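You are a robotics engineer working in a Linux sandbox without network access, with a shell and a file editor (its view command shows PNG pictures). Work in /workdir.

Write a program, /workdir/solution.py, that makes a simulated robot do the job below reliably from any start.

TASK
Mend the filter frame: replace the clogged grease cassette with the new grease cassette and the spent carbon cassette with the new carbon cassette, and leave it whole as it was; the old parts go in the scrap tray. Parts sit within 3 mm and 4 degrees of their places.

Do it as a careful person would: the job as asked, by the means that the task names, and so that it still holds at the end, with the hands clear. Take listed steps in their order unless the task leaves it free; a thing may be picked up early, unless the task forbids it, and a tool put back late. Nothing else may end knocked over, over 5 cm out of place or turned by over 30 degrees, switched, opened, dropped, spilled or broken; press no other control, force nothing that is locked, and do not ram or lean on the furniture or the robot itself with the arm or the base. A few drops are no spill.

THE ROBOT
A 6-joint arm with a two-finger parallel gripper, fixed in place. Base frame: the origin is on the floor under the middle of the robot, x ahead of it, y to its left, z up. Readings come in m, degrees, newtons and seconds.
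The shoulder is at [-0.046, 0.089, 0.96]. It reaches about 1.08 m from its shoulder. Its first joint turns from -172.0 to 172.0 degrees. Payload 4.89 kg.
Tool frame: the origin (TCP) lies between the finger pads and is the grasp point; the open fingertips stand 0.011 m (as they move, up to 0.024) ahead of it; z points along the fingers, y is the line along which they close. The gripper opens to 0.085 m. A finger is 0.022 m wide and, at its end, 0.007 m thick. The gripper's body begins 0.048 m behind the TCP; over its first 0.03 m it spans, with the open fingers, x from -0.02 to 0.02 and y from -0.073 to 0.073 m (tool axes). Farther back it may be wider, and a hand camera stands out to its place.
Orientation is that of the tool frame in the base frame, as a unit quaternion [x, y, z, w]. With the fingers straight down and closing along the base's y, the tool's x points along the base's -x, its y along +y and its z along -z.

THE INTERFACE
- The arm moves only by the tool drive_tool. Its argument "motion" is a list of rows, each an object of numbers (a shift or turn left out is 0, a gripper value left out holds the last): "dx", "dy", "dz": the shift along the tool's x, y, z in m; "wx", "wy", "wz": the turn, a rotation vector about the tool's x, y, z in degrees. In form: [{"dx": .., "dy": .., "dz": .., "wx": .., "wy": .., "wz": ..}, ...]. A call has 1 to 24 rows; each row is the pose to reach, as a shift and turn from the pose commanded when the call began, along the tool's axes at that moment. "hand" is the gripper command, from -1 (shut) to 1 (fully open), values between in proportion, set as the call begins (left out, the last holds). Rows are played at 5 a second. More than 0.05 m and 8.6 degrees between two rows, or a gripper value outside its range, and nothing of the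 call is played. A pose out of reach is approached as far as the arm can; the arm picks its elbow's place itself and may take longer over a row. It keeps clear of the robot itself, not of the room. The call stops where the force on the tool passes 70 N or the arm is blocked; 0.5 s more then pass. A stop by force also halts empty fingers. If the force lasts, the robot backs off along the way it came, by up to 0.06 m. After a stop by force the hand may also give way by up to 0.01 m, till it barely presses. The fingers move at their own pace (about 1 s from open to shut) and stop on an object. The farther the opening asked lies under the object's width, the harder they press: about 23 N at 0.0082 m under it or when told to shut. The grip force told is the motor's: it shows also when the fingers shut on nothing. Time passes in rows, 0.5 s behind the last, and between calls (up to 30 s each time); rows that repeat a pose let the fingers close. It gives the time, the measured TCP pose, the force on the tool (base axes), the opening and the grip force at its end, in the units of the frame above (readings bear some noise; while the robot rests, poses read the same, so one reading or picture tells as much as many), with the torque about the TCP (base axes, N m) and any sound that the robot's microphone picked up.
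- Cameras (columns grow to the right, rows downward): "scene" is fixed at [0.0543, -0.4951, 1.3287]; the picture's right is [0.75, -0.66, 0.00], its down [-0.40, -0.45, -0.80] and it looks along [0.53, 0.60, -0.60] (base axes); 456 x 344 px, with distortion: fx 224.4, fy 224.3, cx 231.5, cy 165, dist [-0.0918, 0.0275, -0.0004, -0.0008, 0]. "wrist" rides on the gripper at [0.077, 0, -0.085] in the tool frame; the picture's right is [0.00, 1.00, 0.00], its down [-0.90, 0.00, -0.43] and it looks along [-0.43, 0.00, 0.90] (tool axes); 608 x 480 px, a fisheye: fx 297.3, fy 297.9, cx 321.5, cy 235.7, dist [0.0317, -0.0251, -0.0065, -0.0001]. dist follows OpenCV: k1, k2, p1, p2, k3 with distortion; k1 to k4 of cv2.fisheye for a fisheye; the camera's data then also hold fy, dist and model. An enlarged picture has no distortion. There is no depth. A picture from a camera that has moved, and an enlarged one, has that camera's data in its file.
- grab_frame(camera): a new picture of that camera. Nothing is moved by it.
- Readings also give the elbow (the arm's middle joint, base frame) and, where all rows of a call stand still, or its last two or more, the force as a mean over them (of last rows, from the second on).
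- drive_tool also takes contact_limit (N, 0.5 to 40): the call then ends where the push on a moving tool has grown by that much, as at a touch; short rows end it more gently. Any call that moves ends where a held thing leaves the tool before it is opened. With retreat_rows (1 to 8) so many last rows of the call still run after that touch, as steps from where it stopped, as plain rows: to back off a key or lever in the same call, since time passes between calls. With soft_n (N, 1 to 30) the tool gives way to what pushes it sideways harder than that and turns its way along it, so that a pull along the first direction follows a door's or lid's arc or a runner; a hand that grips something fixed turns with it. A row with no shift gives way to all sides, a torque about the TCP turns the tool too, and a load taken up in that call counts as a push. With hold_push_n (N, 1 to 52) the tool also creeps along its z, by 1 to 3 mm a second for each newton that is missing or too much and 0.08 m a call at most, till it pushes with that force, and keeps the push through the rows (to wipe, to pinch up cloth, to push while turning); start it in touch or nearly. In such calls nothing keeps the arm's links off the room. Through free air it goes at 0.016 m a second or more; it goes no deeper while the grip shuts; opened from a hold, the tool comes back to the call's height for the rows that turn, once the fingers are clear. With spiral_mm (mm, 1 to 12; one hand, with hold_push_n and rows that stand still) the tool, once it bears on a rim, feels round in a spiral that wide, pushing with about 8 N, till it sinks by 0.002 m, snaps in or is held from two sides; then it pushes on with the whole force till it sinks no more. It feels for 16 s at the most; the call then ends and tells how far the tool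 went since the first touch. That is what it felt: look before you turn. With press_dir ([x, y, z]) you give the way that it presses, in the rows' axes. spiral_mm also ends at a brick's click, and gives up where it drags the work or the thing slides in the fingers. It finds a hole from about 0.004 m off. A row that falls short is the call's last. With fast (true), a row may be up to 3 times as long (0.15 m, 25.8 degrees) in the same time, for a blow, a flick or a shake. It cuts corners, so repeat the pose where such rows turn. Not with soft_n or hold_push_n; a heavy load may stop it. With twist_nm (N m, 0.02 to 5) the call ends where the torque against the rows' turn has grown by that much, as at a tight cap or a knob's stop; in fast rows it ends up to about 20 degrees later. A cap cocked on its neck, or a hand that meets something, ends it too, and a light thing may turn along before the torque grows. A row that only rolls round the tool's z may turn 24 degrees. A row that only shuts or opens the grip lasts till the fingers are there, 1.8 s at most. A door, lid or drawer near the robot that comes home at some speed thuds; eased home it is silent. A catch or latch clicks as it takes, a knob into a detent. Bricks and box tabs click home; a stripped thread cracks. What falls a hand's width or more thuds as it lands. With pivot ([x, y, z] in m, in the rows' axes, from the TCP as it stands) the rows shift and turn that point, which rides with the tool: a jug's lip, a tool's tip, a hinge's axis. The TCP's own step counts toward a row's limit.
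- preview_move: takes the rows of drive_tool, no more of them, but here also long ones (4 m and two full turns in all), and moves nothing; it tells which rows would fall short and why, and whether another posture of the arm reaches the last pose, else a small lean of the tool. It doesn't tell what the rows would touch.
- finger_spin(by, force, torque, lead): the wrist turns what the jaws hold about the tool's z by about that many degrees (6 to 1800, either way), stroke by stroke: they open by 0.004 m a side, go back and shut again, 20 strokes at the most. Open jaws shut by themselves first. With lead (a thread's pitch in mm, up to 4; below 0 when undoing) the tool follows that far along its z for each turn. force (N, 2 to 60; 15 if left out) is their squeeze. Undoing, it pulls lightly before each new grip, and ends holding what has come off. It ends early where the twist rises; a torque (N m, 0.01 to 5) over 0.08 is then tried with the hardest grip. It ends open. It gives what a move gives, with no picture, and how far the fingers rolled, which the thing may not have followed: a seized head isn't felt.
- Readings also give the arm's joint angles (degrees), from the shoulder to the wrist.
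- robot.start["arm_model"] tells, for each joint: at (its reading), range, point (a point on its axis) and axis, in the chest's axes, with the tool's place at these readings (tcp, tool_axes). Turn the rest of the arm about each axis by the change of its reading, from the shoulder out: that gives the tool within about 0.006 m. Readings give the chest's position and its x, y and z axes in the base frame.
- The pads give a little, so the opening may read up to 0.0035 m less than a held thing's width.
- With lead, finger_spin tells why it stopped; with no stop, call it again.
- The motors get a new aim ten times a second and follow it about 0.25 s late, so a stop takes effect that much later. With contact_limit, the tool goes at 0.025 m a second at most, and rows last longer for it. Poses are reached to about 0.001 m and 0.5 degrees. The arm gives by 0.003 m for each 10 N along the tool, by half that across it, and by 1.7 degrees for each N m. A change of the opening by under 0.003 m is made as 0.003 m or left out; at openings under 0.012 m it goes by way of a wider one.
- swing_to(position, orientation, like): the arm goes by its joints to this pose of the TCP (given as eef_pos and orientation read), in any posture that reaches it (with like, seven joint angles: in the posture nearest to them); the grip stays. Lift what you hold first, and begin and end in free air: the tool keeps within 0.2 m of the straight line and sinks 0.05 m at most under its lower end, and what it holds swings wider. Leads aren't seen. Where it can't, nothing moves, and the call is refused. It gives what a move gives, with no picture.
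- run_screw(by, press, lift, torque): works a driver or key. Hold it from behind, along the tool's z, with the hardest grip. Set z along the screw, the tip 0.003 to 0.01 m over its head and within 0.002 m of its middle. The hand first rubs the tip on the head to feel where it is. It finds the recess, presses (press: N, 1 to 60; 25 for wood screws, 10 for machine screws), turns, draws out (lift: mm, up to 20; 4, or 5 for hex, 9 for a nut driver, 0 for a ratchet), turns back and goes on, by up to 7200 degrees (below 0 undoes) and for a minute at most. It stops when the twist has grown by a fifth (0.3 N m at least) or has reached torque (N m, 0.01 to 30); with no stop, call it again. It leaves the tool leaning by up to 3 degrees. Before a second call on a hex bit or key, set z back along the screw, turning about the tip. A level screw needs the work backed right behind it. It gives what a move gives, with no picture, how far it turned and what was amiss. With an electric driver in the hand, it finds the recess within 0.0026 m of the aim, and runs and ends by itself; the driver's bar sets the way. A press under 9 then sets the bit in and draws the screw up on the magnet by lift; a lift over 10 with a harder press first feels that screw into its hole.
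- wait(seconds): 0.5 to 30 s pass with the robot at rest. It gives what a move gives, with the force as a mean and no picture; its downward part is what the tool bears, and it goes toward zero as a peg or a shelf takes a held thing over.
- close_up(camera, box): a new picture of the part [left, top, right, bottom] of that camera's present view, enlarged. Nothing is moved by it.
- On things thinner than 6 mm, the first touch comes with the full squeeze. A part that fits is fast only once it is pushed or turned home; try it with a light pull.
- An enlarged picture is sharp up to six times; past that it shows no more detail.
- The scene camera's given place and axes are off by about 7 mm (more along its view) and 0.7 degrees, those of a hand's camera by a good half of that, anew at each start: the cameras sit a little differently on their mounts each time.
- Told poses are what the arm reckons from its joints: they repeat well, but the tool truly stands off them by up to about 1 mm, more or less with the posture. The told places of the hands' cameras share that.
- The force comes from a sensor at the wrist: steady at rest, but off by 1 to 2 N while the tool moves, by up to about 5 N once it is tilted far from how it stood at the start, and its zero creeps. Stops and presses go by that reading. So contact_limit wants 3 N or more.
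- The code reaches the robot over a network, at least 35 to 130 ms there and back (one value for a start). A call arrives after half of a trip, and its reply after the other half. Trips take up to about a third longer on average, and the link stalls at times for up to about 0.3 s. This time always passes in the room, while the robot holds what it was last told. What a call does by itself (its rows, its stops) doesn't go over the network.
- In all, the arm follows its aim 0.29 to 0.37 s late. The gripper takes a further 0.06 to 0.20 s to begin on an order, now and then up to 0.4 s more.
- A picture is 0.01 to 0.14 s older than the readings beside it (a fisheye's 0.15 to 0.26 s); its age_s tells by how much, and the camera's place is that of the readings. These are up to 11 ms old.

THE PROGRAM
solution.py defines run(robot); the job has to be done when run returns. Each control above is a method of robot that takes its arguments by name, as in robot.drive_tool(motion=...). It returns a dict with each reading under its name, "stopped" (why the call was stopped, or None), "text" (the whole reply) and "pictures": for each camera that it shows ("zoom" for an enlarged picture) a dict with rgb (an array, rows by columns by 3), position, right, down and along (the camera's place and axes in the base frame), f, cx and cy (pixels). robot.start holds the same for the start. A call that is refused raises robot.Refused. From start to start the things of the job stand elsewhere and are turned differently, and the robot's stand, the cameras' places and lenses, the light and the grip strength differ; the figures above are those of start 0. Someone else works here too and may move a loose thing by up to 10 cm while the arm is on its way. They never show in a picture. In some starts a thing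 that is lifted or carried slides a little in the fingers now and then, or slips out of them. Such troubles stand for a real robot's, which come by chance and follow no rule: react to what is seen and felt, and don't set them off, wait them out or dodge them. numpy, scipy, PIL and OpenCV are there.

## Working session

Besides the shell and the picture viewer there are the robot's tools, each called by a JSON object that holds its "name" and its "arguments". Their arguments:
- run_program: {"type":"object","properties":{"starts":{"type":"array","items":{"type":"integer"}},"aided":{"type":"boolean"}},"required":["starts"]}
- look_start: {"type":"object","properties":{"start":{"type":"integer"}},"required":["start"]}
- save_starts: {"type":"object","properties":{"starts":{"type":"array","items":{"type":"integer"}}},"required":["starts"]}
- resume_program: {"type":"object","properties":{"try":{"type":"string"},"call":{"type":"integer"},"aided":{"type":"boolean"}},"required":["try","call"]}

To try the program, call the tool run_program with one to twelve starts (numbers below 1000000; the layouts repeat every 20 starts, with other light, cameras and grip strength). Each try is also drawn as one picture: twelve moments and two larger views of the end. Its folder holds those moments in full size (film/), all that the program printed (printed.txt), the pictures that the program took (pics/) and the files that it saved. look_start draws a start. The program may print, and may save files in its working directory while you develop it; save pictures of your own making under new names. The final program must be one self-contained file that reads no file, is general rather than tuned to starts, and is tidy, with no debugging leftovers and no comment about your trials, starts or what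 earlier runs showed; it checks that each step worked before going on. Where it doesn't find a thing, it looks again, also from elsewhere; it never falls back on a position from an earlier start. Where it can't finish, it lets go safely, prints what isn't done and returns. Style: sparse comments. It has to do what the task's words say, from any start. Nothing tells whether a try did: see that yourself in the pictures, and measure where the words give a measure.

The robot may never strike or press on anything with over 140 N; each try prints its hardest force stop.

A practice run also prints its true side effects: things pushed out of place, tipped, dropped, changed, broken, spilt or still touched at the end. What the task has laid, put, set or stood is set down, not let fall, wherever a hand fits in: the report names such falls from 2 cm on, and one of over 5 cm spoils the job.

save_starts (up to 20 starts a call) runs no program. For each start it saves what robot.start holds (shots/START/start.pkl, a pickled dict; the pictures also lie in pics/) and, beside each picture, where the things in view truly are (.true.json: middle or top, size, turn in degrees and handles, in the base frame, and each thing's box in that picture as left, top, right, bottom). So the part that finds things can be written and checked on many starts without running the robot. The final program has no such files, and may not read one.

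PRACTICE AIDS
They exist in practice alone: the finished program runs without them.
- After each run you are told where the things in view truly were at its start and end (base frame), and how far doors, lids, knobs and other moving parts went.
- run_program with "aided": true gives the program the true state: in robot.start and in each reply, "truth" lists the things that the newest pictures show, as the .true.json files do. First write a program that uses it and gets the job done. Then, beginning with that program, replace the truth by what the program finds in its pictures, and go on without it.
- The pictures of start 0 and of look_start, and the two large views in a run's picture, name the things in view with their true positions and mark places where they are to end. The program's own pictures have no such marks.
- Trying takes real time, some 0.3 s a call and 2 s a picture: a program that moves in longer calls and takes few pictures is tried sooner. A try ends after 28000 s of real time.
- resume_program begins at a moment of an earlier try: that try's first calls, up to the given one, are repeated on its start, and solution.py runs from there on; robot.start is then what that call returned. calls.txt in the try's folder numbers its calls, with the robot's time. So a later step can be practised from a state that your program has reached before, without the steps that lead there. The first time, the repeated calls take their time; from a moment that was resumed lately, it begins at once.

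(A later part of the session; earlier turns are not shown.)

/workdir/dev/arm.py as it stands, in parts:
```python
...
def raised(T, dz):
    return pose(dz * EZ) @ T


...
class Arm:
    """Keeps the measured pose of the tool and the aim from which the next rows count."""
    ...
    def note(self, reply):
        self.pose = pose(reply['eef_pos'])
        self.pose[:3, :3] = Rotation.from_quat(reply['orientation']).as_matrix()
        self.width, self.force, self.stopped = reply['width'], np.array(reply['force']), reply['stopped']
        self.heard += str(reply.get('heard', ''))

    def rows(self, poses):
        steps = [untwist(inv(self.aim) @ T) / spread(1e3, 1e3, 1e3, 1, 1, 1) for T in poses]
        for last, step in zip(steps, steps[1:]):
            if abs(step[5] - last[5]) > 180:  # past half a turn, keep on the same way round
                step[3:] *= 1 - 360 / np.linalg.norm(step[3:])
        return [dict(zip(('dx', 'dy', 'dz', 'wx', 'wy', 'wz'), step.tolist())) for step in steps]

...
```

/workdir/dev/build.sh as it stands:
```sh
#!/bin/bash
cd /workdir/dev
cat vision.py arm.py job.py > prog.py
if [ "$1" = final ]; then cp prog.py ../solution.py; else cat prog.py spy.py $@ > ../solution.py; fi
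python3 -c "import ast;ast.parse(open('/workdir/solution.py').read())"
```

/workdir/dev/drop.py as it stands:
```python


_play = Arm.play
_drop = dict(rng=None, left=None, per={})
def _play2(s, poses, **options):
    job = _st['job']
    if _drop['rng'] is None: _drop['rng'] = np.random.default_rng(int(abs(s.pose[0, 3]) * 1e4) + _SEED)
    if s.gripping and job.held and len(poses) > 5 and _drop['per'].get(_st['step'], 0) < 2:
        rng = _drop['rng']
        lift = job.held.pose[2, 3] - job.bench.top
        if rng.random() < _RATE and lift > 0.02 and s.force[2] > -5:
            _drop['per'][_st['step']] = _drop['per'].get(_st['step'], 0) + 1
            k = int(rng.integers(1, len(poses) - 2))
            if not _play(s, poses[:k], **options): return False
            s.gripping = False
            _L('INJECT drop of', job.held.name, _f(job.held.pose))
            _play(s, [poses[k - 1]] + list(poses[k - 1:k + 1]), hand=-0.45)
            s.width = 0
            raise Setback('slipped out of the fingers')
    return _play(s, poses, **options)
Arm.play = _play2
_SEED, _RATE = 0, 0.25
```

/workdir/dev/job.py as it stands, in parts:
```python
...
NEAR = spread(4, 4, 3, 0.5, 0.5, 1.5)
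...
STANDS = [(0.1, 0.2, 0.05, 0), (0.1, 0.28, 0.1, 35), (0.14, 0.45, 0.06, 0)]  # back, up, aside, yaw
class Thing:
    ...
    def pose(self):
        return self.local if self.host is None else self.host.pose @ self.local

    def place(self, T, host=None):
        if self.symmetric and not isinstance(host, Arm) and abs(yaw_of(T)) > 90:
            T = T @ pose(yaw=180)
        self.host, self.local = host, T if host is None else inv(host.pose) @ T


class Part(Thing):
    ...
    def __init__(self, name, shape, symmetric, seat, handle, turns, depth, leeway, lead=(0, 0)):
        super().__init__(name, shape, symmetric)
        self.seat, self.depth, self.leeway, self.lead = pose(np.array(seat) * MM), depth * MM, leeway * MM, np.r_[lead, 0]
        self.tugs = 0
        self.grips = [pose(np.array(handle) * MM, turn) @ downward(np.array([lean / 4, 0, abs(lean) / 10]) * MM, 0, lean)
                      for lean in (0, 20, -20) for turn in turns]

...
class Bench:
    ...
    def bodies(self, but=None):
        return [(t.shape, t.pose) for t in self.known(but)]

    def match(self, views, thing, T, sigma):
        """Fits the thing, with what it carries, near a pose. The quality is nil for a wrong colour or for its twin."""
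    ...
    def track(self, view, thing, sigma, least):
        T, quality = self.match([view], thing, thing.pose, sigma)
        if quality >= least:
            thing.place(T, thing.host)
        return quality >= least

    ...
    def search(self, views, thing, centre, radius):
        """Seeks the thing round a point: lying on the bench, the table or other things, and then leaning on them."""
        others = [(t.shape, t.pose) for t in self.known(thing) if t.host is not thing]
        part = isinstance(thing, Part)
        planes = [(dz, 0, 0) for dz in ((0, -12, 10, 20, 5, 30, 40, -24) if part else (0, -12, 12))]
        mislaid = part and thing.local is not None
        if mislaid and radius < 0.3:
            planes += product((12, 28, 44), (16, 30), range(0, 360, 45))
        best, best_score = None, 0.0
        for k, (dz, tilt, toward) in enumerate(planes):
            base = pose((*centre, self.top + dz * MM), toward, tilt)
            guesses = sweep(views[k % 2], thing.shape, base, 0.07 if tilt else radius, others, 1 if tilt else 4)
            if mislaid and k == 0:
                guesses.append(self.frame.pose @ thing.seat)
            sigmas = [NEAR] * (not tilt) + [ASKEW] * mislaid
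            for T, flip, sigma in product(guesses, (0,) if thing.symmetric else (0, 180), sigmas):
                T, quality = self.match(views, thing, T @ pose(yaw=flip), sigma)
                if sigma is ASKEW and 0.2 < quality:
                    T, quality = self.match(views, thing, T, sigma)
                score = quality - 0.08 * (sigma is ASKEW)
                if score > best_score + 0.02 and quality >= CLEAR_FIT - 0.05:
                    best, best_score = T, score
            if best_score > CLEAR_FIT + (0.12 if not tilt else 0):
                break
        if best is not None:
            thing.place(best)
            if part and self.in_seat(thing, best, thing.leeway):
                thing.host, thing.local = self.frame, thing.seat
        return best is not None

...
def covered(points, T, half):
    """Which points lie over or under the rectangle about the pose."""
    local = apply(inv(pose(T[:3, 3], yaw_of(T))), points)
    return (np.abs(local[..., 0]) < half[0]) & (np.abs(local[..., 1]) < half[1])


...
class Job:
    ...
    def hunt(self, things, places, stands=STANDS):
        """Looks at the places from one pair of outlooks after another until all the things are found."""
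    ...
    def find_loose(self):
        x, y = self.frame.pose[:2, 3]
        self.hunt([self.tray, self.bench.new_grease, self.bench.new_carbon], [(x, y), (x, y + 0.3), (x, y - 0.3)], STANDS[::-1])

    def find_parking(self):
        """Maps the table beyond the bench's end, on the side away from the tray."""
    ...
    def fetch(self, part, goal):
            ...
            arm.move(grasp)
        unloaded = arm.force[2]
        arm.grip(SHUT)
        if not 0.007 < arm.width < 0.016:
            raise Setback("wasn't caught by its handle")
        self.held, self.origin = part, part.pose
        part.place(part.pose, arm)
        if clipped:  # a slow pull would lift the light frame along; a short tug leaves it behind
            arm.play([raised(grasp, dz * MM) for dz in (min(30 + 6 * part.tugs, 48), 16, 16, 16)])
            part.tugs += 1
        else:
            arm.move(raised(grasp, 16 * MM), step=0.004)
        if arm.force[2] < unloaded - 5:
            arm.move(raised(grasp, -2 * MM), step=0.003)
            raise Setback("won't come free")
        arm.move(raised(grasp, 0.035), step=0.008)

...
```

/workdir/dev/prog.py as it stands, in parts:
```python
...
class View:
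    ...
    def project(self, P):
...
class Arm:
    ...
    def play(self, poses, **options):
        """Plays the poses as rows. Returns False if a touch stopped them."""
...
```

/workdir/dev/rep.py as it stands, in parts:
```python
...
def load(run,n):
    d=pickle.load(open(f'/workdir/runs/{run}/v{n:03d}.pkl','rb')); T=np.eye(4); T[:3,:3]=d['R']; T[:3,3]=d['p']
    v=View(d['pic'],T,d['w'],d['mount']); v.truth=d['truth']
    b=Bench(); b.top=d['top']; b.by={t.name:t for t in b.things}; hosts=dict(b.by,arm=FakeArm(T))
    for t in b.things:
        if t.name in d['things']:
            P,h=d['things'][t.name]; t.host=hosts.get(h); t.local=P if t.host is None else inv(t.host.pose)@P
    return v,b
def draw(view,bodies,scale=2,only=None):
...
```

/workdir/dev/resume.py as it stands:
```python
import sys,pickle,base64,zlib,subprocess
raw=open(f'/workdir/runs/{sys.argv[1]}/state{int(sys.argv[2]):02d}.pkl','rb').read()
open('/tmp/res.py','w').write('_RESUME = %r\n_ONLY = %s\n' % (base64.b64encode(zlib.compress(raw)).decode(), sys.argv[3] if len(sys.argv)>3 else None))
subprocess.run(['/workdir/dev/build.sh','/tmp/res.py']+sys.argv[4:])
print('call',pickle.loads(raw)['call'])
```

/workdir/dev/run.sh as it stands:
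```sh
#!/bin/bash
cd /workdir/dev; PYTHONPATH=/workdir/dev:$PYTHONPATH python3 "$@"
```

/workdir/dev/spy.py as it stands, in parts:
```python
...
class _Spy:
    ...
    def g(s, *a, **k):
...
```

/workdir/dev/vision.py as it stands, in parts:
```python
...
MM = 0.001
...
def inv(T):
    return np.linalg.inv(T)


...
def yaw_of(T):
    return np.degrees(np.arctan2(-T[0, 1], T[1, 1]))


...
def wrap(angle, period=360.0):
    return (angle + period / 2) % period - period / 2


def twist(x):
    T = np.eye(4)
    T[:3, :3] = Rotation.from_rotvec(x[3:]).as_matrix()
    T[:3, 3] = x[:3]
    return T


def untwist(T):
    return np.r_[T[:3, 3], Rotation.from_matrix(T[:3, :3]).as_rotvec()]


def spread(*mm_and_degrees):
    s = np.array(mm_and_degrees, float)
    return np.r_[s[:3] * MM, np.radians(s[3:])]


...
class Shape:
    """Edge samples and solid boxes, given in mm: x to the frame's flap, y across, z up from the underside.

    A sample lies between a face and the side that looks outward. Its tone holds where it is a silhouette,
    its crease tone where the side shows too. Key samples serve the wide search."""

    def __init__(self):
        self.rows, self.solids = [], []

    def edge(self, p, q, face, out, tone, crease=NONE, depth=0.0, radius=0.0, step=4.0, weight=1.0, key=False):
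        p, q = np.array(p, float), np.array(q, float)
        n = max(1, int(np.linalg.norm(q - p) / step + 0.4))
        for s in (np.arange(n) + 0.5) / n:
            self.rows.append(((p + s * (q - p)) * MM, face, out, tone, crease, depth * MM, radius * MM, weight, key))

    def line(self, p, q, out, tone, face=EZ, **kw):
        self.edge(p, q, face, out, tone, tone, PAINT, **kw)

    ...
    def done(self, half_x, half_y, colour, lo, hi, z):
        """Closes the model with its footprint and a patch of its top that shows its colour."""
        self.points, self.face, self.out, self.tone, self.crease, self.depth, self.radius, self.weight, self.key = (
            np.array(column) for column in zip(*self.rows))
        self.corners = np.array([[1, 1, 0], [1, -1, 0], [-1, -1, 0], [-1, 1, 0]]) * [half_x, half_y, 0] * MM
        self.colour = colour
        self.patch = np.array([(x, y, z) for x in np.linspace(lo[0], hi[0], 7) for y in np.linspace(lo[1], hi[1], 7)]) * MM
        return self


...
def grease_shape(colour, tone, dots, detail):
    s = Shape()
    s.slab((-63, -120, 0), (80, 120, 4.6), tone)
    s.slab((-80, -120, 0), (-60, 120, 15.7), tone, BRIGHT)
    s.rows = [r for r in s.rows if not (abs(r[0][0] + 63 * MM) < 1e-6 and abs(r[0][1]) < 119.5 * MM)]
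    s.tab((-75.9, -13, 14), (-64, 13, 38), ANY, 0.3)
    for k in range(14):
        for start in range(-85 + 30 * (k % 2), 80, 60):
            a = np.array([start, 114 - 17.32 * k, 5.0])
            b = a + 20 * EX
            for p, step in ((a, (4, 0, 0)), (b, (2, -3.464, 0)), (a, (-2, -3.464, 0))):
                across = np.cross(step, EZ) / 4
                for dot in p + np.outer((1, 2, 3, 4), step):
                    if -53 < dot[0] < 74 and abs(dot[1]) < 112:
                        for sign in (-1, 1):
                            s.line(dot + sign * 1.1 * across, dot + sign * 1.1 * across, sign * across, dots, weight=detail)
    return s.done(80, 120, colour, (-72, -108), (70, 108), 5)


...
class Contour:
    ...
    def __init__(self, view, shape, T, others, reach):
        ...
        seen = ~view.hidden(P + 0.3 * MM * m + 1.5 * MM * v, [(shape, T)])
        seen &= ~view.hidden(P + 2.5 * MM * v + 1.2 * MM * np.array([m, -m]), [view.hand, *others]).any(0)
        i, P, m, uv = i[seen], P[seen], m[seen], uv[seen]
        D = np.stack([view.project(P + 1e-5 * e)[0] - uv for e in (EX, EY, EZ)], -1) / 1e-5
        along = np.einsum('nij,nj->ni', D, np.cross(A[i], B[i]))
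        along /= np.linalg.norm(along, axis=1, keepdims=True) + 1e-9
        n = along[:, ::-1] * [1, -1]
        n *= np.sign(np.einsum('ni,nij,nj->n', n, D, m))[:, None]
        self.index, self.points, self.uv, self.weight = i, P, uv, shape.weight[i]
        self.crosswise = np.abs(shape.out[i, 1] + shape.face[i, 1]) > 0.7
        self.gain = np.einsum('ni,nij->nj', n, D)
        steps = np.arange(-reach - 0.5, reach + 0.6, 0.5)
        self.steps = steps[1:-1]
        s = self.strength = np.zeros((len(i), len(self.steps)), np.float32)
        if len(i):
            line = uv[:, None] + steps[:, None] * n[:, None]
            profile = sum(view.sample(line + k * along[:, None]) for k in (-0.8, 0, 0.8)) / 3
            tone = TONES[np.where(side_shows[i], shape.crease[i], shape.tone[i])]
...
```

```bash
cd /workdir/dev; cat > s6.py <<'EOF'

def run(robot):
    arm = Arm(robot)
    A = raised(arm.aim, -1.5 * MM)
    arm.aim = raised(A, -2 * MM)
    log = open('log.txt', 'w')
    def go(xs, **kw):
        ps = [A @ twist(spread(*(x if type(x) is tuple else (0, 0, -x, 0, 0, 0)))) for x in xs]
        r = robot.drive_tool(motion=arm.rows(ps), **kw); arm.aim = ps[-1]; arm.note(r)
        if r['stopped']: arm.aim = arm.pose
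        print('  ', xs[:6], kw, r.get('heard', ''), r['force'], r['wrist_torque'], (untwist(inv(A) @ arm.pose) / spread(1, 1, 1, 1, 1, 1)).round(1), r['width'], r['stopped'] or '', file=log, flush=True)
        return 'pop' in str(r.get('heard', ''))
    go([0, 0], hand=-0.2); arm.aim = arm.pose
    for name, seq in TACTICS:
        print(name, file=log)
        for xs, kw in seq:
            if go(xs, **kw):
                print('POP by', name); go([6, 12, 16, 16]); return
    print('no pop')

OP, SH = dict(hand=-0.2), dict(hand=-1)
DOWN = ([12, 9, 6, 3, 0, -2, -2], {})
def regrip(y=0): return [([0], OP), ([(0, y, 0, 0, 0, 0)] * 2, {}), ([(0, y, 0, 0, 0, 0)], SH)]
EOF
cat > /tmp/t.py <<'EOF'
TACTICS = [('grip%d' % y, regrip(y)) for y in (0, 3, -3, 6, -6, 0)] + \
  [('p16', regrip() + [([-4] * 4 + [16] * 3, {}), DOWN]), ('p24', regrip() + [([-4] * 4 + [24] * 3, {}), DOWN]),
   ('press', regrip() + [([-3, -6, -9, -9, -9], {}), ([0, 0], {})] + regrip() + [([30, 16, 16, 16], {}), DOWN])] + \
  [('f%d' % k, regrip() + [([k, 16, 16, 16], dict(fast=True)), DOWN]) for k in (48, 70, 100)]
EOF
cat vision.py arm.py s6.py /tmp/t.py > ../solution.py
```

```text
(no output)
```

{"name": "resume_program", "arguments": {"try": "025_start36", "call": 31}}

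```text
start 36: the program ran to its end; ended at 139 s after 49 calls; force stops 0; side effects: fp wire1 is still touched; picture: runs/026_start36/film.png
truly, at the start (base frame, m): filter frame middle [0.612, 0.36, 0.792], turned -96.0 degrees; new grease cassette middle [0.535, 0.077, 0.771], turned -89.0 degrees; new carbon cassette middle [0.718, 0.079, 0.767], turned -89.0 degrees; backing grid middle [0.612, 0.425, 0.779], turned -96.0 degrees; backing grid middle [0.599, 0.296, 0.779], turned -96.0 degrees; wire retainer middle [0.602, 0.426, 0.795], turned -96.0 degrees; wire retainer middle [0.59, 0.297, 0.795], turned -96.0 degrees; clogged grease cassette middle [0.596, 0.362, 0.775], turned -96.0 degrees; spent carbon cassette middle [0.606, 0.361, 0.776], turned -96.0 degrees; scrap top [0.631, 0.688, 0.756], turned -89.0 degrees; brown work board middle [0.636, 0.383, 0.746], turned -89.0 degrees
truly, at the end (base frame, m): filter frame middle [0.61, 0.353, 0.792], turned -96.0 degrees; new grease cassette middle [0.535, 0.077, 0.771], turned -89.0 degrees; new carbon cassette middle [0.718, 0.079, 0.767], turned -89.0 degrees; backing grid middle [0.611, 0.419, 0.779], turned -96.0 degrees; backing grid middle [0.599, 0.29, 0.779], turned -96.0 degrees; wire retainer middle [0.601, 0.42, 0.795], turned -96.0 degrees; wire retainer middle [0.59, 0.292, 0.81], turned -96.0 degrees; clogged grease cassette middle [0.595, 0.355, 0.775], turned -96.0 degrees; spent carbon cassette middle [0.605, 0.354, 0.776], turned -96.0 degrees; scrap top [0.631, 0.688, 0.756], turned -89.0 degrees; brown work board middle [0.636, 0.383, 0.746], turned -89.0 degrees; leaflet middle [0.963, 0.37, 0.873], turned -90.0 degrees; scrap tray middle [0.631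, 0.688, 0.772], turned -89.0 degrees
POP by f70
```

```bash
cd /workdir/runs; grep -v "hand': -0.2\|^   \[(0, -\?[036], 0, 0, 0, 0), " 026*/log.txt | cut -c1-160
```

```text
grip0
   [(0, 0, 0, 0, 0, 0)] {'hand': -1}  [-0.3, 0.6, -0.3] [-0.08, 0.01, 0.01] [-0.4 -0.3 -0.3 -0.  -0.   0. ] 0.0116 
grip3
   [(0, 3, 0, 0, 0, 0)] {'hand': -1}  [-4.5, 0.5, 0.2] [-0.07, 0.08, 0.04] [-0.   1.5  0.1  0.1  0.1 -0.2] 0.012 
grip-3
   [(0, -3, 0, 0, 0, 0)] {'hand': -1}  [5.1, 0.1, -0.4] [-0.09, 0.03, -0.03] [ 0.1 -1.3 -0.7 -0.5 -0.1 -0.1] 0.012 
grip6
   [(0, 6, 0, 0, 0, 0)] {'hand': -1}  [-4.5, 0.5, 0.5] [-0.06, 0.06, 0.14] [-0.2  4.2  0.5  0.1 -0.1 -0.4] 0.012 
grip-6
   [(0, -6, 0, 0, 0, 0)] {'hand': -1}  [4.9, -0.7, 0.1] [0.01, -0.06, -0.09] [-0.1 -4.2 -0.7 -0.5 -0.3  0.3] 0.012 
grip0
   [(0, 0, 0, 0, 0, 0)] {'hand': -1}  [-4.2, -1.1, 0.4] [-0.02, 0.05, -0.04] [-0.4 -1.5  0.5  0.1 -0.1 -0.2] 0.012 
p16
   [(0, 0, 0, 0, 0, 0)] {'hand': -1}  [0.5, 0.6, -0.7] [-0.07, 0.05, -0.02] [-0.4 -1.6  0.5 -0.1 -0.1 -0.2] 0.012 
   [-4, -4, -4, -4, 16, 16] {}  [-0.2, 0.1, -9.8] [-0.18, -0.02, 0.08] [  0.    0.  -16.1   0.1  -0.4  -0.3] 0.012 
   [12, 9, 6, 3, 0, -2] {}  [-2.3, -2.4, -2.8] [0.12, 0.02, 0.12] [-0.8  0.3 -1.  -0.1  0.4 -0. ] 0.012 
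p24
   [(0, 0, 0, 0, 0, 0)] {'hand': -1}  [1.8, -0.4, -0.4] [0.01, -0.1, 0.02] [ 0.   0.1 -0.2 -0.4 -0.2 -0. ] 0.012 
   [-4, -4, -4, -4, 24, 24] {}  [-0.8, 1.3, -11.1] [-0.29, -0.06, 0.08] [ -0.2  -0.5 -23.3  -0.3  -0.4  -0.1] 0.012 
   [12, 9, 6, 3, 0, -2] {}  [-3.8, -4.0, 1.2] [0.1, 0.11, 0.0] [-0.8  0.1 -2.1 -0.3  0.7 -0. ] 0.012 
press
   [(0, 0, 0, 0, 0, 0)] {'hand': -1}  [0.9, -0.2, -0.5] [0.01, -0.01, -0.01] [ 0.2 -0.2  0.3 -0.2  0.3 -0. ] 0.0116 
   [-3, -6, -9, -9, -9] {}  [-4.7, -1.5, 20.3] [-0.11, 0.14, -0.01] [ 0.2 -0.2  0.4 -0.2  0.3 -0. ] 0.0116 
   [0, 0] {}  [0.1, 0.2, 0.0] [-0.04, -0.03, -0.01] [ 0.2 -0.2  0.3 -0.2  0.3 -0. ] 0.0116 
   [(0, 0, 0, 0, 0, 0)] {'hand': -1}  [-0.2, 0.3, -0.5] [-0.03, 0.0, -0.01] [ 0.2 -0.2  0.3 -0.2  0.3 -0. ] 0.0116 
   [30, 16, 16, 16] {}  [-0.8, -1.8, -8.0] [0.09, 0.04, 0.07] [ -0.    0.2 -16.5  -0.1   0.3  -0.2] 0.012 
   [12, 9, 6, 3, 0, -2] {}  [-2.7, -3.5, -1.4] [0.12, 0.04, 0.06] [-0.6  0.2 -1.2 -0.1  0.5 -0.2] 0.012 
f48
   [(0, 0, 0, 0, 0, 0)] {'hand': -1}  [-0.4, 0.6, -0.6] [-0.09, -0.03, 0.0] [-0.3  0.3 -0.3 -0.4 -0.2 -0.2] 0.0116 
   [48, 16, 16, 16] {'fast': True}  [-0.4, -1.3, -7.1] [0.24, -0.03, 0.01] [ -0.4  -0.3 -15.3  -0.1   0.4  -0.2] 0.012 
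   [12, 9, 6, 3, 0, -2] {}  [-1.3, -3.8, 5.1] [0.15, 0.08, 0.03] [-0.7  0.3 -2.3 -0.2  0.3 -0.2] 0.012 
f70
   [(0, 0, 0, 0, 0, 0)] {'hand': -1}  [0.5, 0.6, -0.4] [-0.11, 0.01, 0.01] [-0.2  0.   0.4 -0.3  0.3 -0.2] 0.0116 
   [70, 16, 16, 16] {'fast': True} pop [0.4, 0.8, -0.5] [-0.12, 0.05, 0.02] [ -0.3  -0.1 -16.1  -0.2   0.3  -0.2] 0.0116 
   [6, 12, 16, 16] {}  [-0.3, 0.5, -1.2] [-0.06, -0.05, -0.02] [ -0.3  -0.2 -15.6  -0.2   0.3  -0.2] 0.0116 
```

```bash
cd /workdir/dev; python3 - <<'EOF'
def sub(fn, a, b):
    s=open(fn).read(); assert s.count(a)==1,(fn,a,s.count(a)); open(fn,'w').write(s.replace(a,b))
sub('job.py','''            arm.play([raised(grasp, dz * MM) for dz in (min(30 + 6 * part.tugs, 48), 16, 16, 16)])
            part.tugs += 1
''','''            arm.play([raised(grasp, dz * MM) for dz in (next(part.tugs, 140), 16, 16, 16)], fast=True)
''')
sub('job.py',"        self.tugs = 0\n","        self.tugs = iter((36, 65, 80, 100, 120))\n")
EOF
python3 resume.py 025_start36 3 2; cd ../runs; sed -n '238,250p' 025_start33/log.txt | cut -c1-170; sed -n '426,436p' 025_start35/log.txt | cut -c1-170;  grep -m1 -A0 "search" <(tail -n +436 025_start35/log.txt | grep -v "> search") | cut -c1-170
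```

```text
call 20
  #144 picture v029 [662.2 202.6 900.5 y86.68 p-0.16 r-180.00]
  fit white q 0.80 d [ 0.2  0.2 -0.   0.  -0.   0. ] [732.2 199.6 752.8 y-3.18 p-0.01 r0.08]
  track filter frame True [732.2 199.6 752.8 y-3.18 p-0.01 r0.08] TRUE [0.749, 0.199] y-3.0 tilt 0 z0.752 0.1s
  > fetch new grease cassette
    #147 drive 13 {'hand': -0.2} t 305.9 [0.5546, -0.0843, 0.882] F [1.0, 0.4, 0.8] T [-0.05, 0.15, -0.02] w 0.0335 0.1  
    #148 picture v030 [554.6 -84.3 882.0 y90.41 p-0.24 r179.92]
    fit white q 0.77 d [ 1.8 -0.2  0.1 -0.2 -0.  -0.1] [626.9 -83.4 752.9 y0.68 p-0.18 r0.04]
    track new grease cassette True [626.9 -83.4 752.9 y0.68 p-0.18 r0.04] TRUE [0.627, -0.083] y1.0 tilt 0 z0.752 0.2s
    #151 drive 4  t 308.1 [0.5559, -0.0842, 0.8417] F [1.1, 0.3, 0.4] T [-0.04, 0.15, 0.0] w 0.0335 0.0  
    #152 drive 10 {'contact_limit': 6} t 310.3 [0.5566, -0.0843, 0.8131] F [0.0, -0.4, 0.8] T [0.07, 0.04, 0.0] w 0.0335 0.1  stopped in row 7: the force on the tool chan
    !! Setback was touched before the fingers were round its handle
  !! Setback was touched before the fingers were round its handle
> let_go
  > fetch right retainer
    #272 drive 13 {'hand': -0.2} t 498.2 [0.613, -0.2514, 0.9071] F [-0.5, 0.6, -0.4] T [-0.12, -0.03, -0.02] w 0.0343 0.0  
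    #273 drive 13 {'hand': -0.2} t 502.4 [0.4737, -0.6561, 0.8942] F [-0.2, -0.1, -0.9] T [-0.01, 0.02, -0.02] w 0.0343 0.0  
    #274 picture v053 [473.7 -656.1 894.2 y89.84 p-0.16 r179.84]
    fit red q 0.62 d [-0.1 -0.1  0.6 -0.2  0.   0.2] [473.6 -655.8 739.9 y-0.12 p-0.07 r-0.02]
    track right retainer True [473.6 -655.8 739.9 y-0.12 p-0.07 r-0.02] TRUE [0.474, -0.655] y0.0 tilt 0 z0.739 0.1s
    #277 drive 4  t 504.3 [0.473, -0.6556, 0.8297] F [-0.2, 0.0, 0.0] T [-0.01, -0.01, 0.0] w 0.0343 0.1  
    #278 drive 10 {'contact_limit': 6} t 507.2 [0.4732, -0.6556, 0.7841] F [-0.8, 0.0, -0.3] T [-0.02, -0.1, 0.0] w 0.0343 0.0  
    #279 drive 1 {'hand': -1.0} t 508.5 [0.4732, -0.6556, 0.7841] F [-0.7, 0.0, -0.1] T [-0.03, -0.08, 0.0] w 0.0 30.1  
    !! Setback wasn't caught by its handle
  !! Setback wasn't caught by its handle
  search right retainer True [465.9 -585.3 740.2 y0.07 p0.06 r-0.03] TRUE [0.466, -0.584] y0.0 tilt 0 z0.739 15.8s
```

{"name": "resume_program", "arguments": {"try": "025_start36", "call": 20, "aided": true}}

```text
start 36: the program ran to its end; ended at 118 s after 39 calls; force stops 0; side effects: none; picture: runs/027_start36/film.png
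truly, at the start (base frame, m): filter frame middle [0.612, 0.36, 0.792], turned -96.0 degrees; new grease cassette middle [0.535, 0.077, 0.771], turned -89.0 degrees; new carbon cassette middle [0.718, 0.079, 0.767], turned -89.0 degrees; backing grid middle [0.612, 0.425, 0.779], turned -96.0 degrees; backing grid middle [0.599, 0.296, 0.779], turned -96.0 degrees; wire retainer middle [0.602, 0.426, 0.795], turned -96.0 degrees; wire retainer middle [0.59, 0.297, 0.795], turned -96.0 degrees; clogged grease cassette middle [0.596, 0.362, 0.775], turned -96.0 degrees; spent carbon cassette middle [0.606, 0.361, 0.776], turned -96.0 degrees; scrap top [0.631, 0.688, 0.756], turned -89.0 degrees; brown work board middle [0.636, 0.383, 0.746], turned -89.0 degrees
truly, at the end (base frame, m): filter frame middle [0.612, 0.36, 0.792], turned -96.0 degrees; new grease cassette middle [0.535, 0.077, 0.771], turned -89.0 degrees; new carbon cassette middle [0.718, 0.079, 0.767], turned -89.0 degrees; wire retainer middle [0.419, -0.229, 0.761], turned -90.0 degrees; wire retainer middle [0.401, -0.334, 0.761], turned -90.0 degrees; clogged grease cassette middle [0.596, 0.362, 0.775], turned -96.0 degrees; impeller middle [0.579, -0.395, 0.758], turned -90.0 degrees; impeller thumb nut middle [0.679, -0.34, 0.754], turned -90.0 degrees
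The filter frame is mended.
```

```bash
cd /workdir/runs; grep -A1 "hand': -1.0" 027*/log.txt | grep drive | cut -c1-150; sed -n '40,80p;300,335p' 025_start38/log.txt | grep -v drive | cut -c1-150
```

```text
    #29 drive 1 {'hand': -1.0} t 60.4 [0.5896, 0.2964, 0.8191] F [-2.0, 0.5, 0.3] T [-0.05, 0.06, 0.01] w 0.012 29.1  
    #30 drive 4 {'fast': True} t 62.0 [0.59, 0.2963, 0.8353] F [0.5, 0.0, 0.1] T [0.0, 0.09, 0.02] w 0.012 28.5 pop 
    #48 drive 1 {'hand': -1.0} t 93.8 [0.6026, 0.4266, 0.8199] F [-2.4, 0.6, 0.4] T [-0.07, 0.06, 0.01] w 0.012 28.9  
    #49 drive 4 {'fast': True} t 95.3 [0.6035, 0.4259, 0.8359] F [0.1, 0.0, -0.6] T [-0.01, 0.01, 0.02] w 0.012 29.5 pop 
STEP 1 call 12
> hunt
  #14 picture v007 [531.3 224.4 1202.4 y179.89 p0.00 r-180.00]
  #16 picture v008 [531.5 345.2 1202.4 y179.89 p-0.11 r-180.00]
  > search scrap tray
    cand q 0.72/0.72 [712.4 592.3 749.4 y1.22 p0.11 r-0.33]
    cand q 0.43/0.43 [673.4 591.6 749.3 y-179.11 p0.08 r0.35]
    cand q 0.63/0.63 [711.8 590.1 751.6 y-178.92 p-0.20 r0.38]
  search scrap tray True [712.4 592.3 749.4 y1.22 p0.11 r-0.33]  1.3s
  > search new grease cassette
    cand q 0.34/0.34 [689.6 228.8 761.3 y82.37 p-0.04 r0.02]
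    cand q 0.00/0.34 [695.8 227.6 769.8 y-97.14 p0.02 r0.16]
  search new grease cassette False   27.7s
  > search new carbon cassette
    cand q 0.87/0.87 [822.7 -64.2 752.1 y25.34 p0.09 r0.17]
    cand q 0.00/0.33 [1064.6 132.9 749.9 y90.56 p-0.13 r0.39]
    cand q 0.00/0.45 [627.3 -23.2 749.7 y-178.51 p0.04 r-0.58]
  search new carbon cassette True [822.7 -64.2 752.1 y25.34 p0.09 r0.17] TRUE [0.825, -0.066] y-154.0 tilt 0 z0.752 1.4s
  #18 picture v009 [510.9 502.7 1202.1 y179.89 p-0.11 r-180.00]
  #20 picture v010 [511.4 622.8 1202.6 y179.89 p-0.11 r179.89]
  > search new grease cassette
  search new grease cassette False   26.6s
  #22 picture v011 [530.9 -75.6 1202.5 y179.89 p0.00 r-180.00]
  #24 picture v012 [531.4 44.6 1202.5 y179.89 p0.00 r-180.00]
  > search new grease cassette
    cand q 0.35/0.35 [618.5 -23.3 752.6 y0.89 p-0.06 r0.03]
    cand q 0.35/0.35 [619.2 -23.5 750.7 y0.90 p-0.19 r0.01]
    cand q 0.34/0.34 [617.9 -23.3 754.2 y0.90 p0.04 r0.05]
    cand q 0.33/0.33 [617.2 -23.1 756.1 y0.88 p0.20 r0.05]
    cand q 0.34/0.34 [618.2 -23.3 753.3 y0.90 p-0.02 r0.04]
    cand q 0.35/0.35 [620.2 -23.8 747.8 y0.88 p-0.39 r-0.07]
  search new grease cassette False   26.1s
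  #26 picture v013 [571.2 184.4 1032.4 y-145.09 p-0.03 r-179.89]
  track filter frame True [671.4 284.0 752.0 y-7.18 p-0.03 r0.14] TRUE [0.687, 0.281] y-7.0 tilt 0 z0.752 0.2s
  > fetch new grease cassette
    #182 picture v040 [680.3 157.0 886.6 y173.12 p-0.12 r179.89]
    fit white q 0.13 d [ 2.1  5.1  6.4  0.   0.2 -0.6] [685.0 230.1 764.7 y82.70 p-0.07 r-0.10]
    REJECTED colour/twin
    track new grease cassette False [689.8 227.5 758.2 y83.29 p-0.26 r-0.13] TRUE [0.618, -0.025] y1.0 tilt 0 z0.752 0.2s
    > hunt
      #184 picture v041 [589.6 177.2 952.7 y179.89 p-0.11 r-179.89]
      #186 picture v042 [589.6 277.4 952.7 y179.89 p-0.11 r-179.89]
      > search new grease cassette
      search new grease cassette False [689.8 227.5 758.2 y83.29 p-0.26 r-0.13] TRUE [0.618, -0.025] y1.0 tilt 0 z0.752 114.8s
      #188 picture v043 [589.4 127.6 1033.0 y-145.20 p-0.22 r179.93]
      #190 picture v044 [590.0 327.6 1032.8 y144.72 p-0.07 r-179.86]
      > search new grease cassette
        cand q 0.56/0.56 [617.6 -23.4 752.1 y1.20 p-0.39 r0.20]
        cand q 0.55/0.55 [617.5 -23.4 752.2 y1.19 p-0.70 r0.27]
        cand q 0.55/0.55 [617.5 -23.4 752.1 y1.20 p-0.71 r0.27]
        cand q 0.33/0.33 [617.8 -20.8 751.8 y-178.92 p0.03 r0.38]
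        cand q 0.38/0.38 [617.4 -22.4 747.2 y-179.25 p-4.98 r1.04]
        cand q 0.38/0.38 [617.5 -22.3 747.1 y-179.43 p-5.08 r1.37]
      search new grease cassette True [617.6 -23.4 752.1 y1.20 p-0.39 r0.20] TRUE [0.618, -0.025] y1.0 tilt 0 z0.752 9.2s
    #194 picture v045 [545.4 -26.0 880.4 y90.89 p-0.08 r179.59]
    fit white q 0.79 d [ 1.3 -0.5 -0.1 -0.1  0.1 -0. ] [618.8 -23.8 752.0 y1.16 p-0.25 r0.11]
    track new grease cassette True [618.8 -23.8 752.0 y1.16 p-0.25 r0.11] TRUE [0.618, -0.025] y1.0 tilt 0 z0.752 0.2s
    !! Setback wasn't caught by its handle
  !! Setback wasn't caught by its handle
> let_go
```

```bash
cd /workdir/dev; cat > /tmp/a.py <<'EOF'
from rep import *
ims=[]
for run,n,T in (('025_start38',11,pose((0.618,-0.0235,0.752),1)),):
    v,b=load(run,n); g=b.new_grease; g.place(T); print(b.match([v],g,T,NEAR)[1]); b.track(v,g,NEAR,0.1)
    im=draw(v,b.bodies(),4,g.shape); uv,_=v.project(g.pose[:3,3]); u,w=(uv*4).astype(int)
    raw=cv2.resize(np.asarray(v.pic['rgb'])[:,:,::-1],None,fx=4,fy=4,interpolation=cv2.INTER_CUBIC)
    ims.append(np.hstack([x[w-230:w+230,u-340:u+340] for x in (im,raw)]))
cv2.imwrite('/tmp/a.png',np.vstack(ims))
EOF
./run.sh /tmp/a.py; cd ../runs; for d in 024* 025*; do echo -n "$d "; awk '/STEP 1 /,/STEP 2 /' $d/log.txt | awk '/> search new grease/{f=1} f&&/cand/{printf "%s@%s ", $3, $7} /^  search new grease/{f=0; printf "| "}' | cut -c1-150; echo; done | grep .
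```

```text
0.32305778407543556
024_start20 0.64/0.64@y-2.22 0.64/0.64@y-2.20 0.64/0.64@y-2.20 0.44/0.44@y177.74 0.45/0.45@y177.52 0.45/0.45@y177.50 0.34/0.34@y177.82 0.34/0.34@y177.74 0.34/0.34
024_start21 0.56/0.56@y0.38 0.56/0.56@y0.39 0.56/0.56@y0.39 0.38/0.38@y-179.35 0.39/0.39@y179.44 0.39/0.39@y179.35 0.39/0.39@y0.32 0.39/0.39@y0.27 0.39/0.39@y0.30
024_start23 0.55/0.55@y0.27 0.55/0.55@y0.30 0.55/0.55@y0.31 0.41/0.41@y-179.91 0.42/0.42@y179.46 0.42/0.42@y179.38 0.55/0.55@y0.31 0.55/0.55@y0.31 0.41/0.41@y-179
024_start24 0.50/0.50@y-173.30 0.50/0.50@y-173.30 0.50/0.50@y-173.30 0.36/0.36@y6.74 0.36/0.36@y6.67 0.36/0.36@y6.67 0.49/0.49@y-173.24 0.50/0.50@y-173.30 0.50/0.
024_start27 0.54/0.54@y-175.72 0.54/0.54@y-175.70 0.54/0.54@y-175.69 0.43/0.43@y4.42 0.42/0.42@y4.75 0.42/0.42@y4.83 0.54/0.54@y-175.75 0.54/0.54@y-175.73 0.54/0.
024_start29 0.62/0.62@y-1.78 0.62/0.62@y-1.76 0.62/0.62@y-1.75 0.44/0.44@y178.13 0.44/0.44@y177.62 0.44/0.44@y177.59 0.37/0.37@y-1.90 0.38/0.38@y-1.93 0.38/0.38@y
024_start31 0.62/0.62@y-0.77 0.62/0.62@y-0.76 0.62/0.62@y-0.77 0.44/0.44@y179.32 0.43/0.43@y178.35 0.44/0.44@y178.17 0.42/0.42@y-0.82 0.42/0.42@y-0.86 0.42/0.42@y
024_start32 0.66/0.66@y177.27 0.66/0.66@y177.28 0.66/0.66@y177.28 0.49/0.49@y-2.66 0.48/0.48@y-2.57 0.48/0.48@y-2.55 0.66/0.66@y177.25 0.66/0.66@y177.26 0.66/0.66
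025_start22 0.60/0.60@y-1.08 0.43/0.43@y178.89 0.38/0.38@y-0.93 0.36/0.36@y179.39 0.60/0.60@y-1.09 | 
025_start33 0.54/0.54@y0.74 0.38/0.38@y-179.35 0.54/0.54@y0.71 0.35/0.35@y0.65 0.34/0.34@y-179.33 0.52/0.52@y0.76 0.35/0.35@y-179.30 0.52/0.52@y0.76 0.37/0.37@y-1
025_start34 0.67/0.67@y0.40 0.48/0.48@y-179.68 0.34/0.34@y0.42 0.38/0.38@y-179.60 0.43/0.43@y0.34 0.36/0.36@y-179.52 0.43/0.43@y0.33 0.37/0.37@y-179.51 | 
025_start35 0.39/0.39@y1.52 0.39/0.39@y1.42 0.38/0.38@y1.39 0.36/0.36@y1.38 0.38/0.38@y1.45 0.33/0.33@y93.62 0.35/0.35@y1.46 0.39/0.39@y1.43 0.39/0.39@y1.52 0.35/
025_start36 0.68/0.68@y0.76 0.47/0.47@y-179.53 0.38/0.38@y-179.28 0.41/0.41@y0.69 0.35/0.35@y-179.10 0.37/0.37@y0.79 0.35/0.35@y-179.28 | 
025_start38 0.34/0.34@y82.37 0.00/0.34@y-97.14 | | 0.35/0.35@y0.89 0.35/0.35@y0.90 0.34/0.34@y0.90 0.33/0.33@y0.88 0.34/0.34@y0.90 0.35/0.35@y0.88 | 0.42/0.42@y83
025_start39 0.51/0.51@y-1.39 0.37/0.37@y178.63 0.51/0.51@y-1.48 0.36/0.36@y178.25 0.51/0.51@y-1.43 0.34/0.34@y179.15 0.51/0.51@y-1.43 0.50/0.50@y-1.33 0.48/0.48@y
025_start40 0.64/0.64@y-2.25 0.45/0.45@y177.70 0.34/0.34@y177.78 0.34/0.34@y-2.26 | 
025_start41 0.63/0.63@y0.22 0.44/0.44@y-179.61 0.43/0.43@y0.17 0.33/0.33@y-179.65 | 
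025_start49 0.48/0.48@y-1.57 0.36/0.36@y178.40 0.47/0.47@y-1.56 0.48/0.48@y-1.62 0.35/0.35@y178.30 0.47/0.47@y-1.62 0.47/0.47@y-1.61 0.36/0.36@y178.31 0.47/0.47@y
```

View /tmp/a.png

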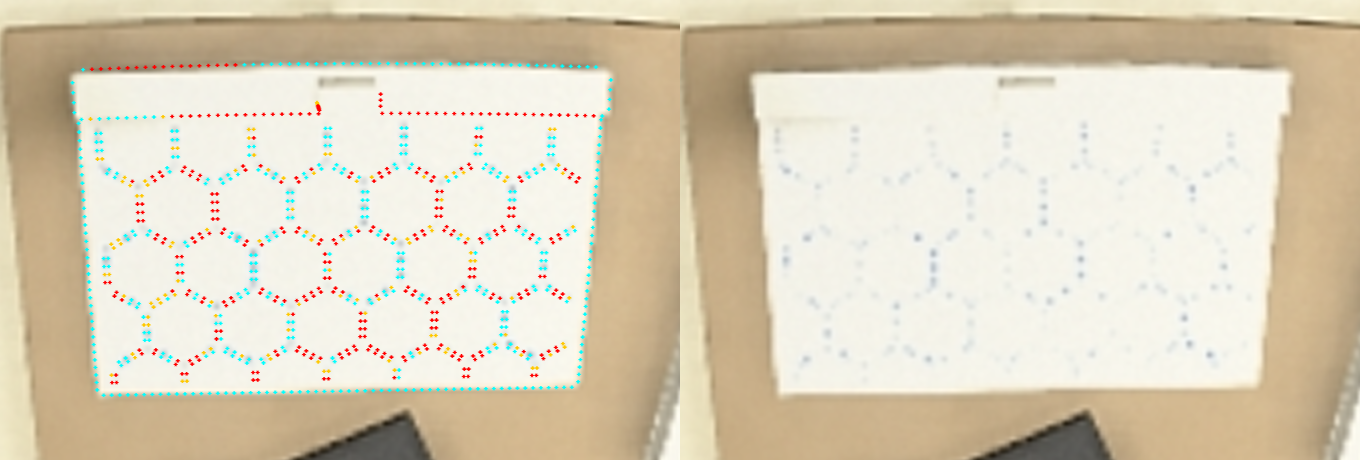

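```bash
cd /workdir/dev; python3 - <<'EOF'
def sub(fn, a, b):
    s=open(fn).read(); assert s.count(a)==1,(fn,a,s.count(a)); open(fn,'w').write(s.replace(a,b))
sub('vision.py','''its crease tone where the side shows too. Key samples serve the wide search."""''','''its crease tone where the side shows too. Key samples serve the wide search; fine ones fade with distance."""''')
sub('vision.py','weight=1.0, key=False):','weight=1.0, key=False, fine=False):')
sub('vision.py','radius * MM, weight, key))','radius * MM, weight, key, fine))')
sub('vision.py','''        self.points, self.face, self.out, self.tone, self.crease, self.depth, self.radius, self.weight, self.key = (
            np.array(column) for column in zip(*self.rows))
''','''        (self.points, self.face, self.out, self.tone, self.crease, self.depth, self.radius, self.weight, self.key,
         self.fine) = (np.array(column) for column in zip(*self.rows))
''')
sub('vision.py','''                            s.line(dot + sign * 1.1 * across, dot + sign * 1.1 * across, sign * across, dots, weight=detail)''',
'''                            rim = dot + sign * 1.1 * across
                            s.line(rim, rim, sign * across, dots, weight=detail, fine=True)''')
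sub('vision.py','''        self.index, self.points, self.uv, self.weight = i, P, uv, shape.weight[i]
''','''        self.points, self.uv = P, uv
        self.weight = shape.weight[i] * np.minimum(0.2 / dist[i], 1) ** (2 * shape.fine[i])
''')
sub('job.py','''            if mislaid and k == 0:
                guesses.append(self.frame.pose @ thing.seat)
''','''            if mislaid and k == 0:
                guesses.append(self.frame.pose @ thing.seat)
            elif part and not mislaid:
                guesses = [T for T in guesses if not covered(T[:3, 3], self.frame.pose, self.frame.shape.corners[0])]
''')
sub('job.py',''', (x, y - 0.3)], STANDS[::-1])
''',''', (x, y - 0.3)], STANDS[::-1])
        self.hunt([self.bench.new_grease], [self.bench.new_grease.pose[:2, 3]])  # which way round it lies shows only close by
''')
EOF
grep -n "\.index\|\.uv" vision.py job.py | head; ./build.sh; cat > /tmp/a.py <<'EOF'
from rep import *
import re,glob
for run in sorted(x.split('/')[-1] for x in glob.glob('/workdir/runs/02[45]*')):
    L=open(f'/workdir/runs/{run}/log.txt').read(); n=int(re.findall(r'picture v(\d+)',L[L.index('STEP 1 '):])[0])
    v,b=load(run,n); v2,_=load(run,n+1); out=[]
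    m=b.match; qs=[]
    def mm(*a):
        T,q=m(*a); qs.append((q,T)); return T,q
    b.match=mm
    for t in (b.tray,b.new_grease,b.new_carbon):
        qs.clear(); ok=b.search([v,v2],t,b.frame.pose[:2,3],0.45)
        tr=[x for x in v.truth+v2.truth if x['name']==t.name or x['name']=='scrap' and t is b.tray][0]; c=np.array(tr.get('centre',tr.get('top'))[:2])
        near=lambda T: np.linalg.norm(T[:2,3]-c)<0.02
        same=lambda T: t.symmetric or abs(wrap(yaw_of(T)-tr['yaw']-90))<20
        out.append('%s %.2f flip %.2f false %.2f |'%(ok and near(t.pose) and same(t.pose),max([q for q,T in qs if near(T) and same(T)]+[0]),max([q for q,T in qs if near(T) and not same(T)]+[0]),max([q for q,T in qs if not near(T)]+[0])))
    print(run,*out,flush=True)
EOF
./run.sh /tmp/a.py
```

```text
vision.py:308:        self.points, self.uv = P, uv
job.py:387:        spot = self.bench.free_spot(part, near[:3, 3], covers[covers.index(part) + 1:])
024_start20 True 0.57 flip 0.00 false 0.21 | True 0.75 flip 0.58 false 0.54 | True 0.71 flip 0.00 false 0.43 |
024_start21 True 0.66 flip 0.00 false 0.22 | True 0.64 flip 0.48 false 0.44 | True 0.68 flip 0.00 false 0.44 |
024_start23 True 0.63 flip 0.00 false 0.14 | True 0.69 flip 0.60 false 0.42 | True 0.82 flip 0.00 false 0.46 |
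024_start24 True 0.65 flip 0.00 false 0.23 | True 0.61 flip 0.43 false 0.30 | True 0.70 flip 0.00 false 0.00 |
024_start27 True 0.62 flip 0.00 false 0.24 | True 0.68 flip 0.45 false 0.46 | True 0.79 flip 0.00 false 0.15 |
024_start29 True 0.68 flip 0.00 false 0.28 | True 0.71 flip 0.58 false 0.41 | True 0.77 flip 0.00 false 0.29 |
024_start31 True 0.65 flip 0.00 false 0.24 | True 0.69 flip 0.52 false 0.42 | True 0.75 flip 0.00 false 0.00 |
024_start32 True 0.60 flip 0.00 false 0.20 | True 0.74 flip 0.48 false 0.51 | True 0.83 flip 0.00 false 0.40 |
025_start22 True 0.66 flip 0.00 false 0.13 | True 0.68 flip 0.55 false 0.44 | True 0.75 flip 0.00 false 0.00 |
025_start33 True 0.62 flip 0.00 false 0.21 | True 0.69 flip 0.56 false 0.46 | True 0.71 flip 0.00 false 0.45 |
025_start34 True 0.68 flip 0.00 false 0.22 | True 0.76 flip 0.57 false 0.55 | True 0.75 flip 0.00 false 0.47 |
025_start35 True 0.51 flip 0.00 false 0.17 | True 0.57 flip 0.54 false 0.43 | True 0.73 flip 0.00 false 0.45 |
025_start36 True 0.64 flip 0.00 false 0.21 | True 0.70 flip 0.48 false 0.50 | True 0.74 flip 0.00 false 0.49 |
025_start38 True 0.72 flip 0.00 false 0.43 | True 0.45 flip 0.46 false 0.33 | True 0.87 flip 0.00 false 0.00 |
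025_start39 True 0.62 flip 0.00 false 0.23 | True 0.68 flip 0.48 false 0.41 | True 0.73 flip 0.00 false 0.00 |
025_start40 True 0.49 flip 0.00 false 0.28 | True 0.75 flip 0.59 false 0.51 | True 0.75 flip 0.00 false 0.44 |
025_start41 True 0.66 flip 0.00 false 0.23 | True 0.69 flip 0.48 false 0.47 | True 0.74 flip 0.00 false 0.46 |
025_start49 True 0.52 flip 0.00 false 0.16 | True 0.67 flip 0.55 false 0.40 | True 0.74 flip 0.00 false 0.26 |
```

```bash
cd /workdir/dev; cp job.py job_v4.py; cp vision.py vision_v4.py; sed -i 's/_SEED, _RATE = 0, 0.25/_SEED, _RATE = 1, 0.2/' drop.py; ./build.sh drop.py
```

```text
(no output)
```

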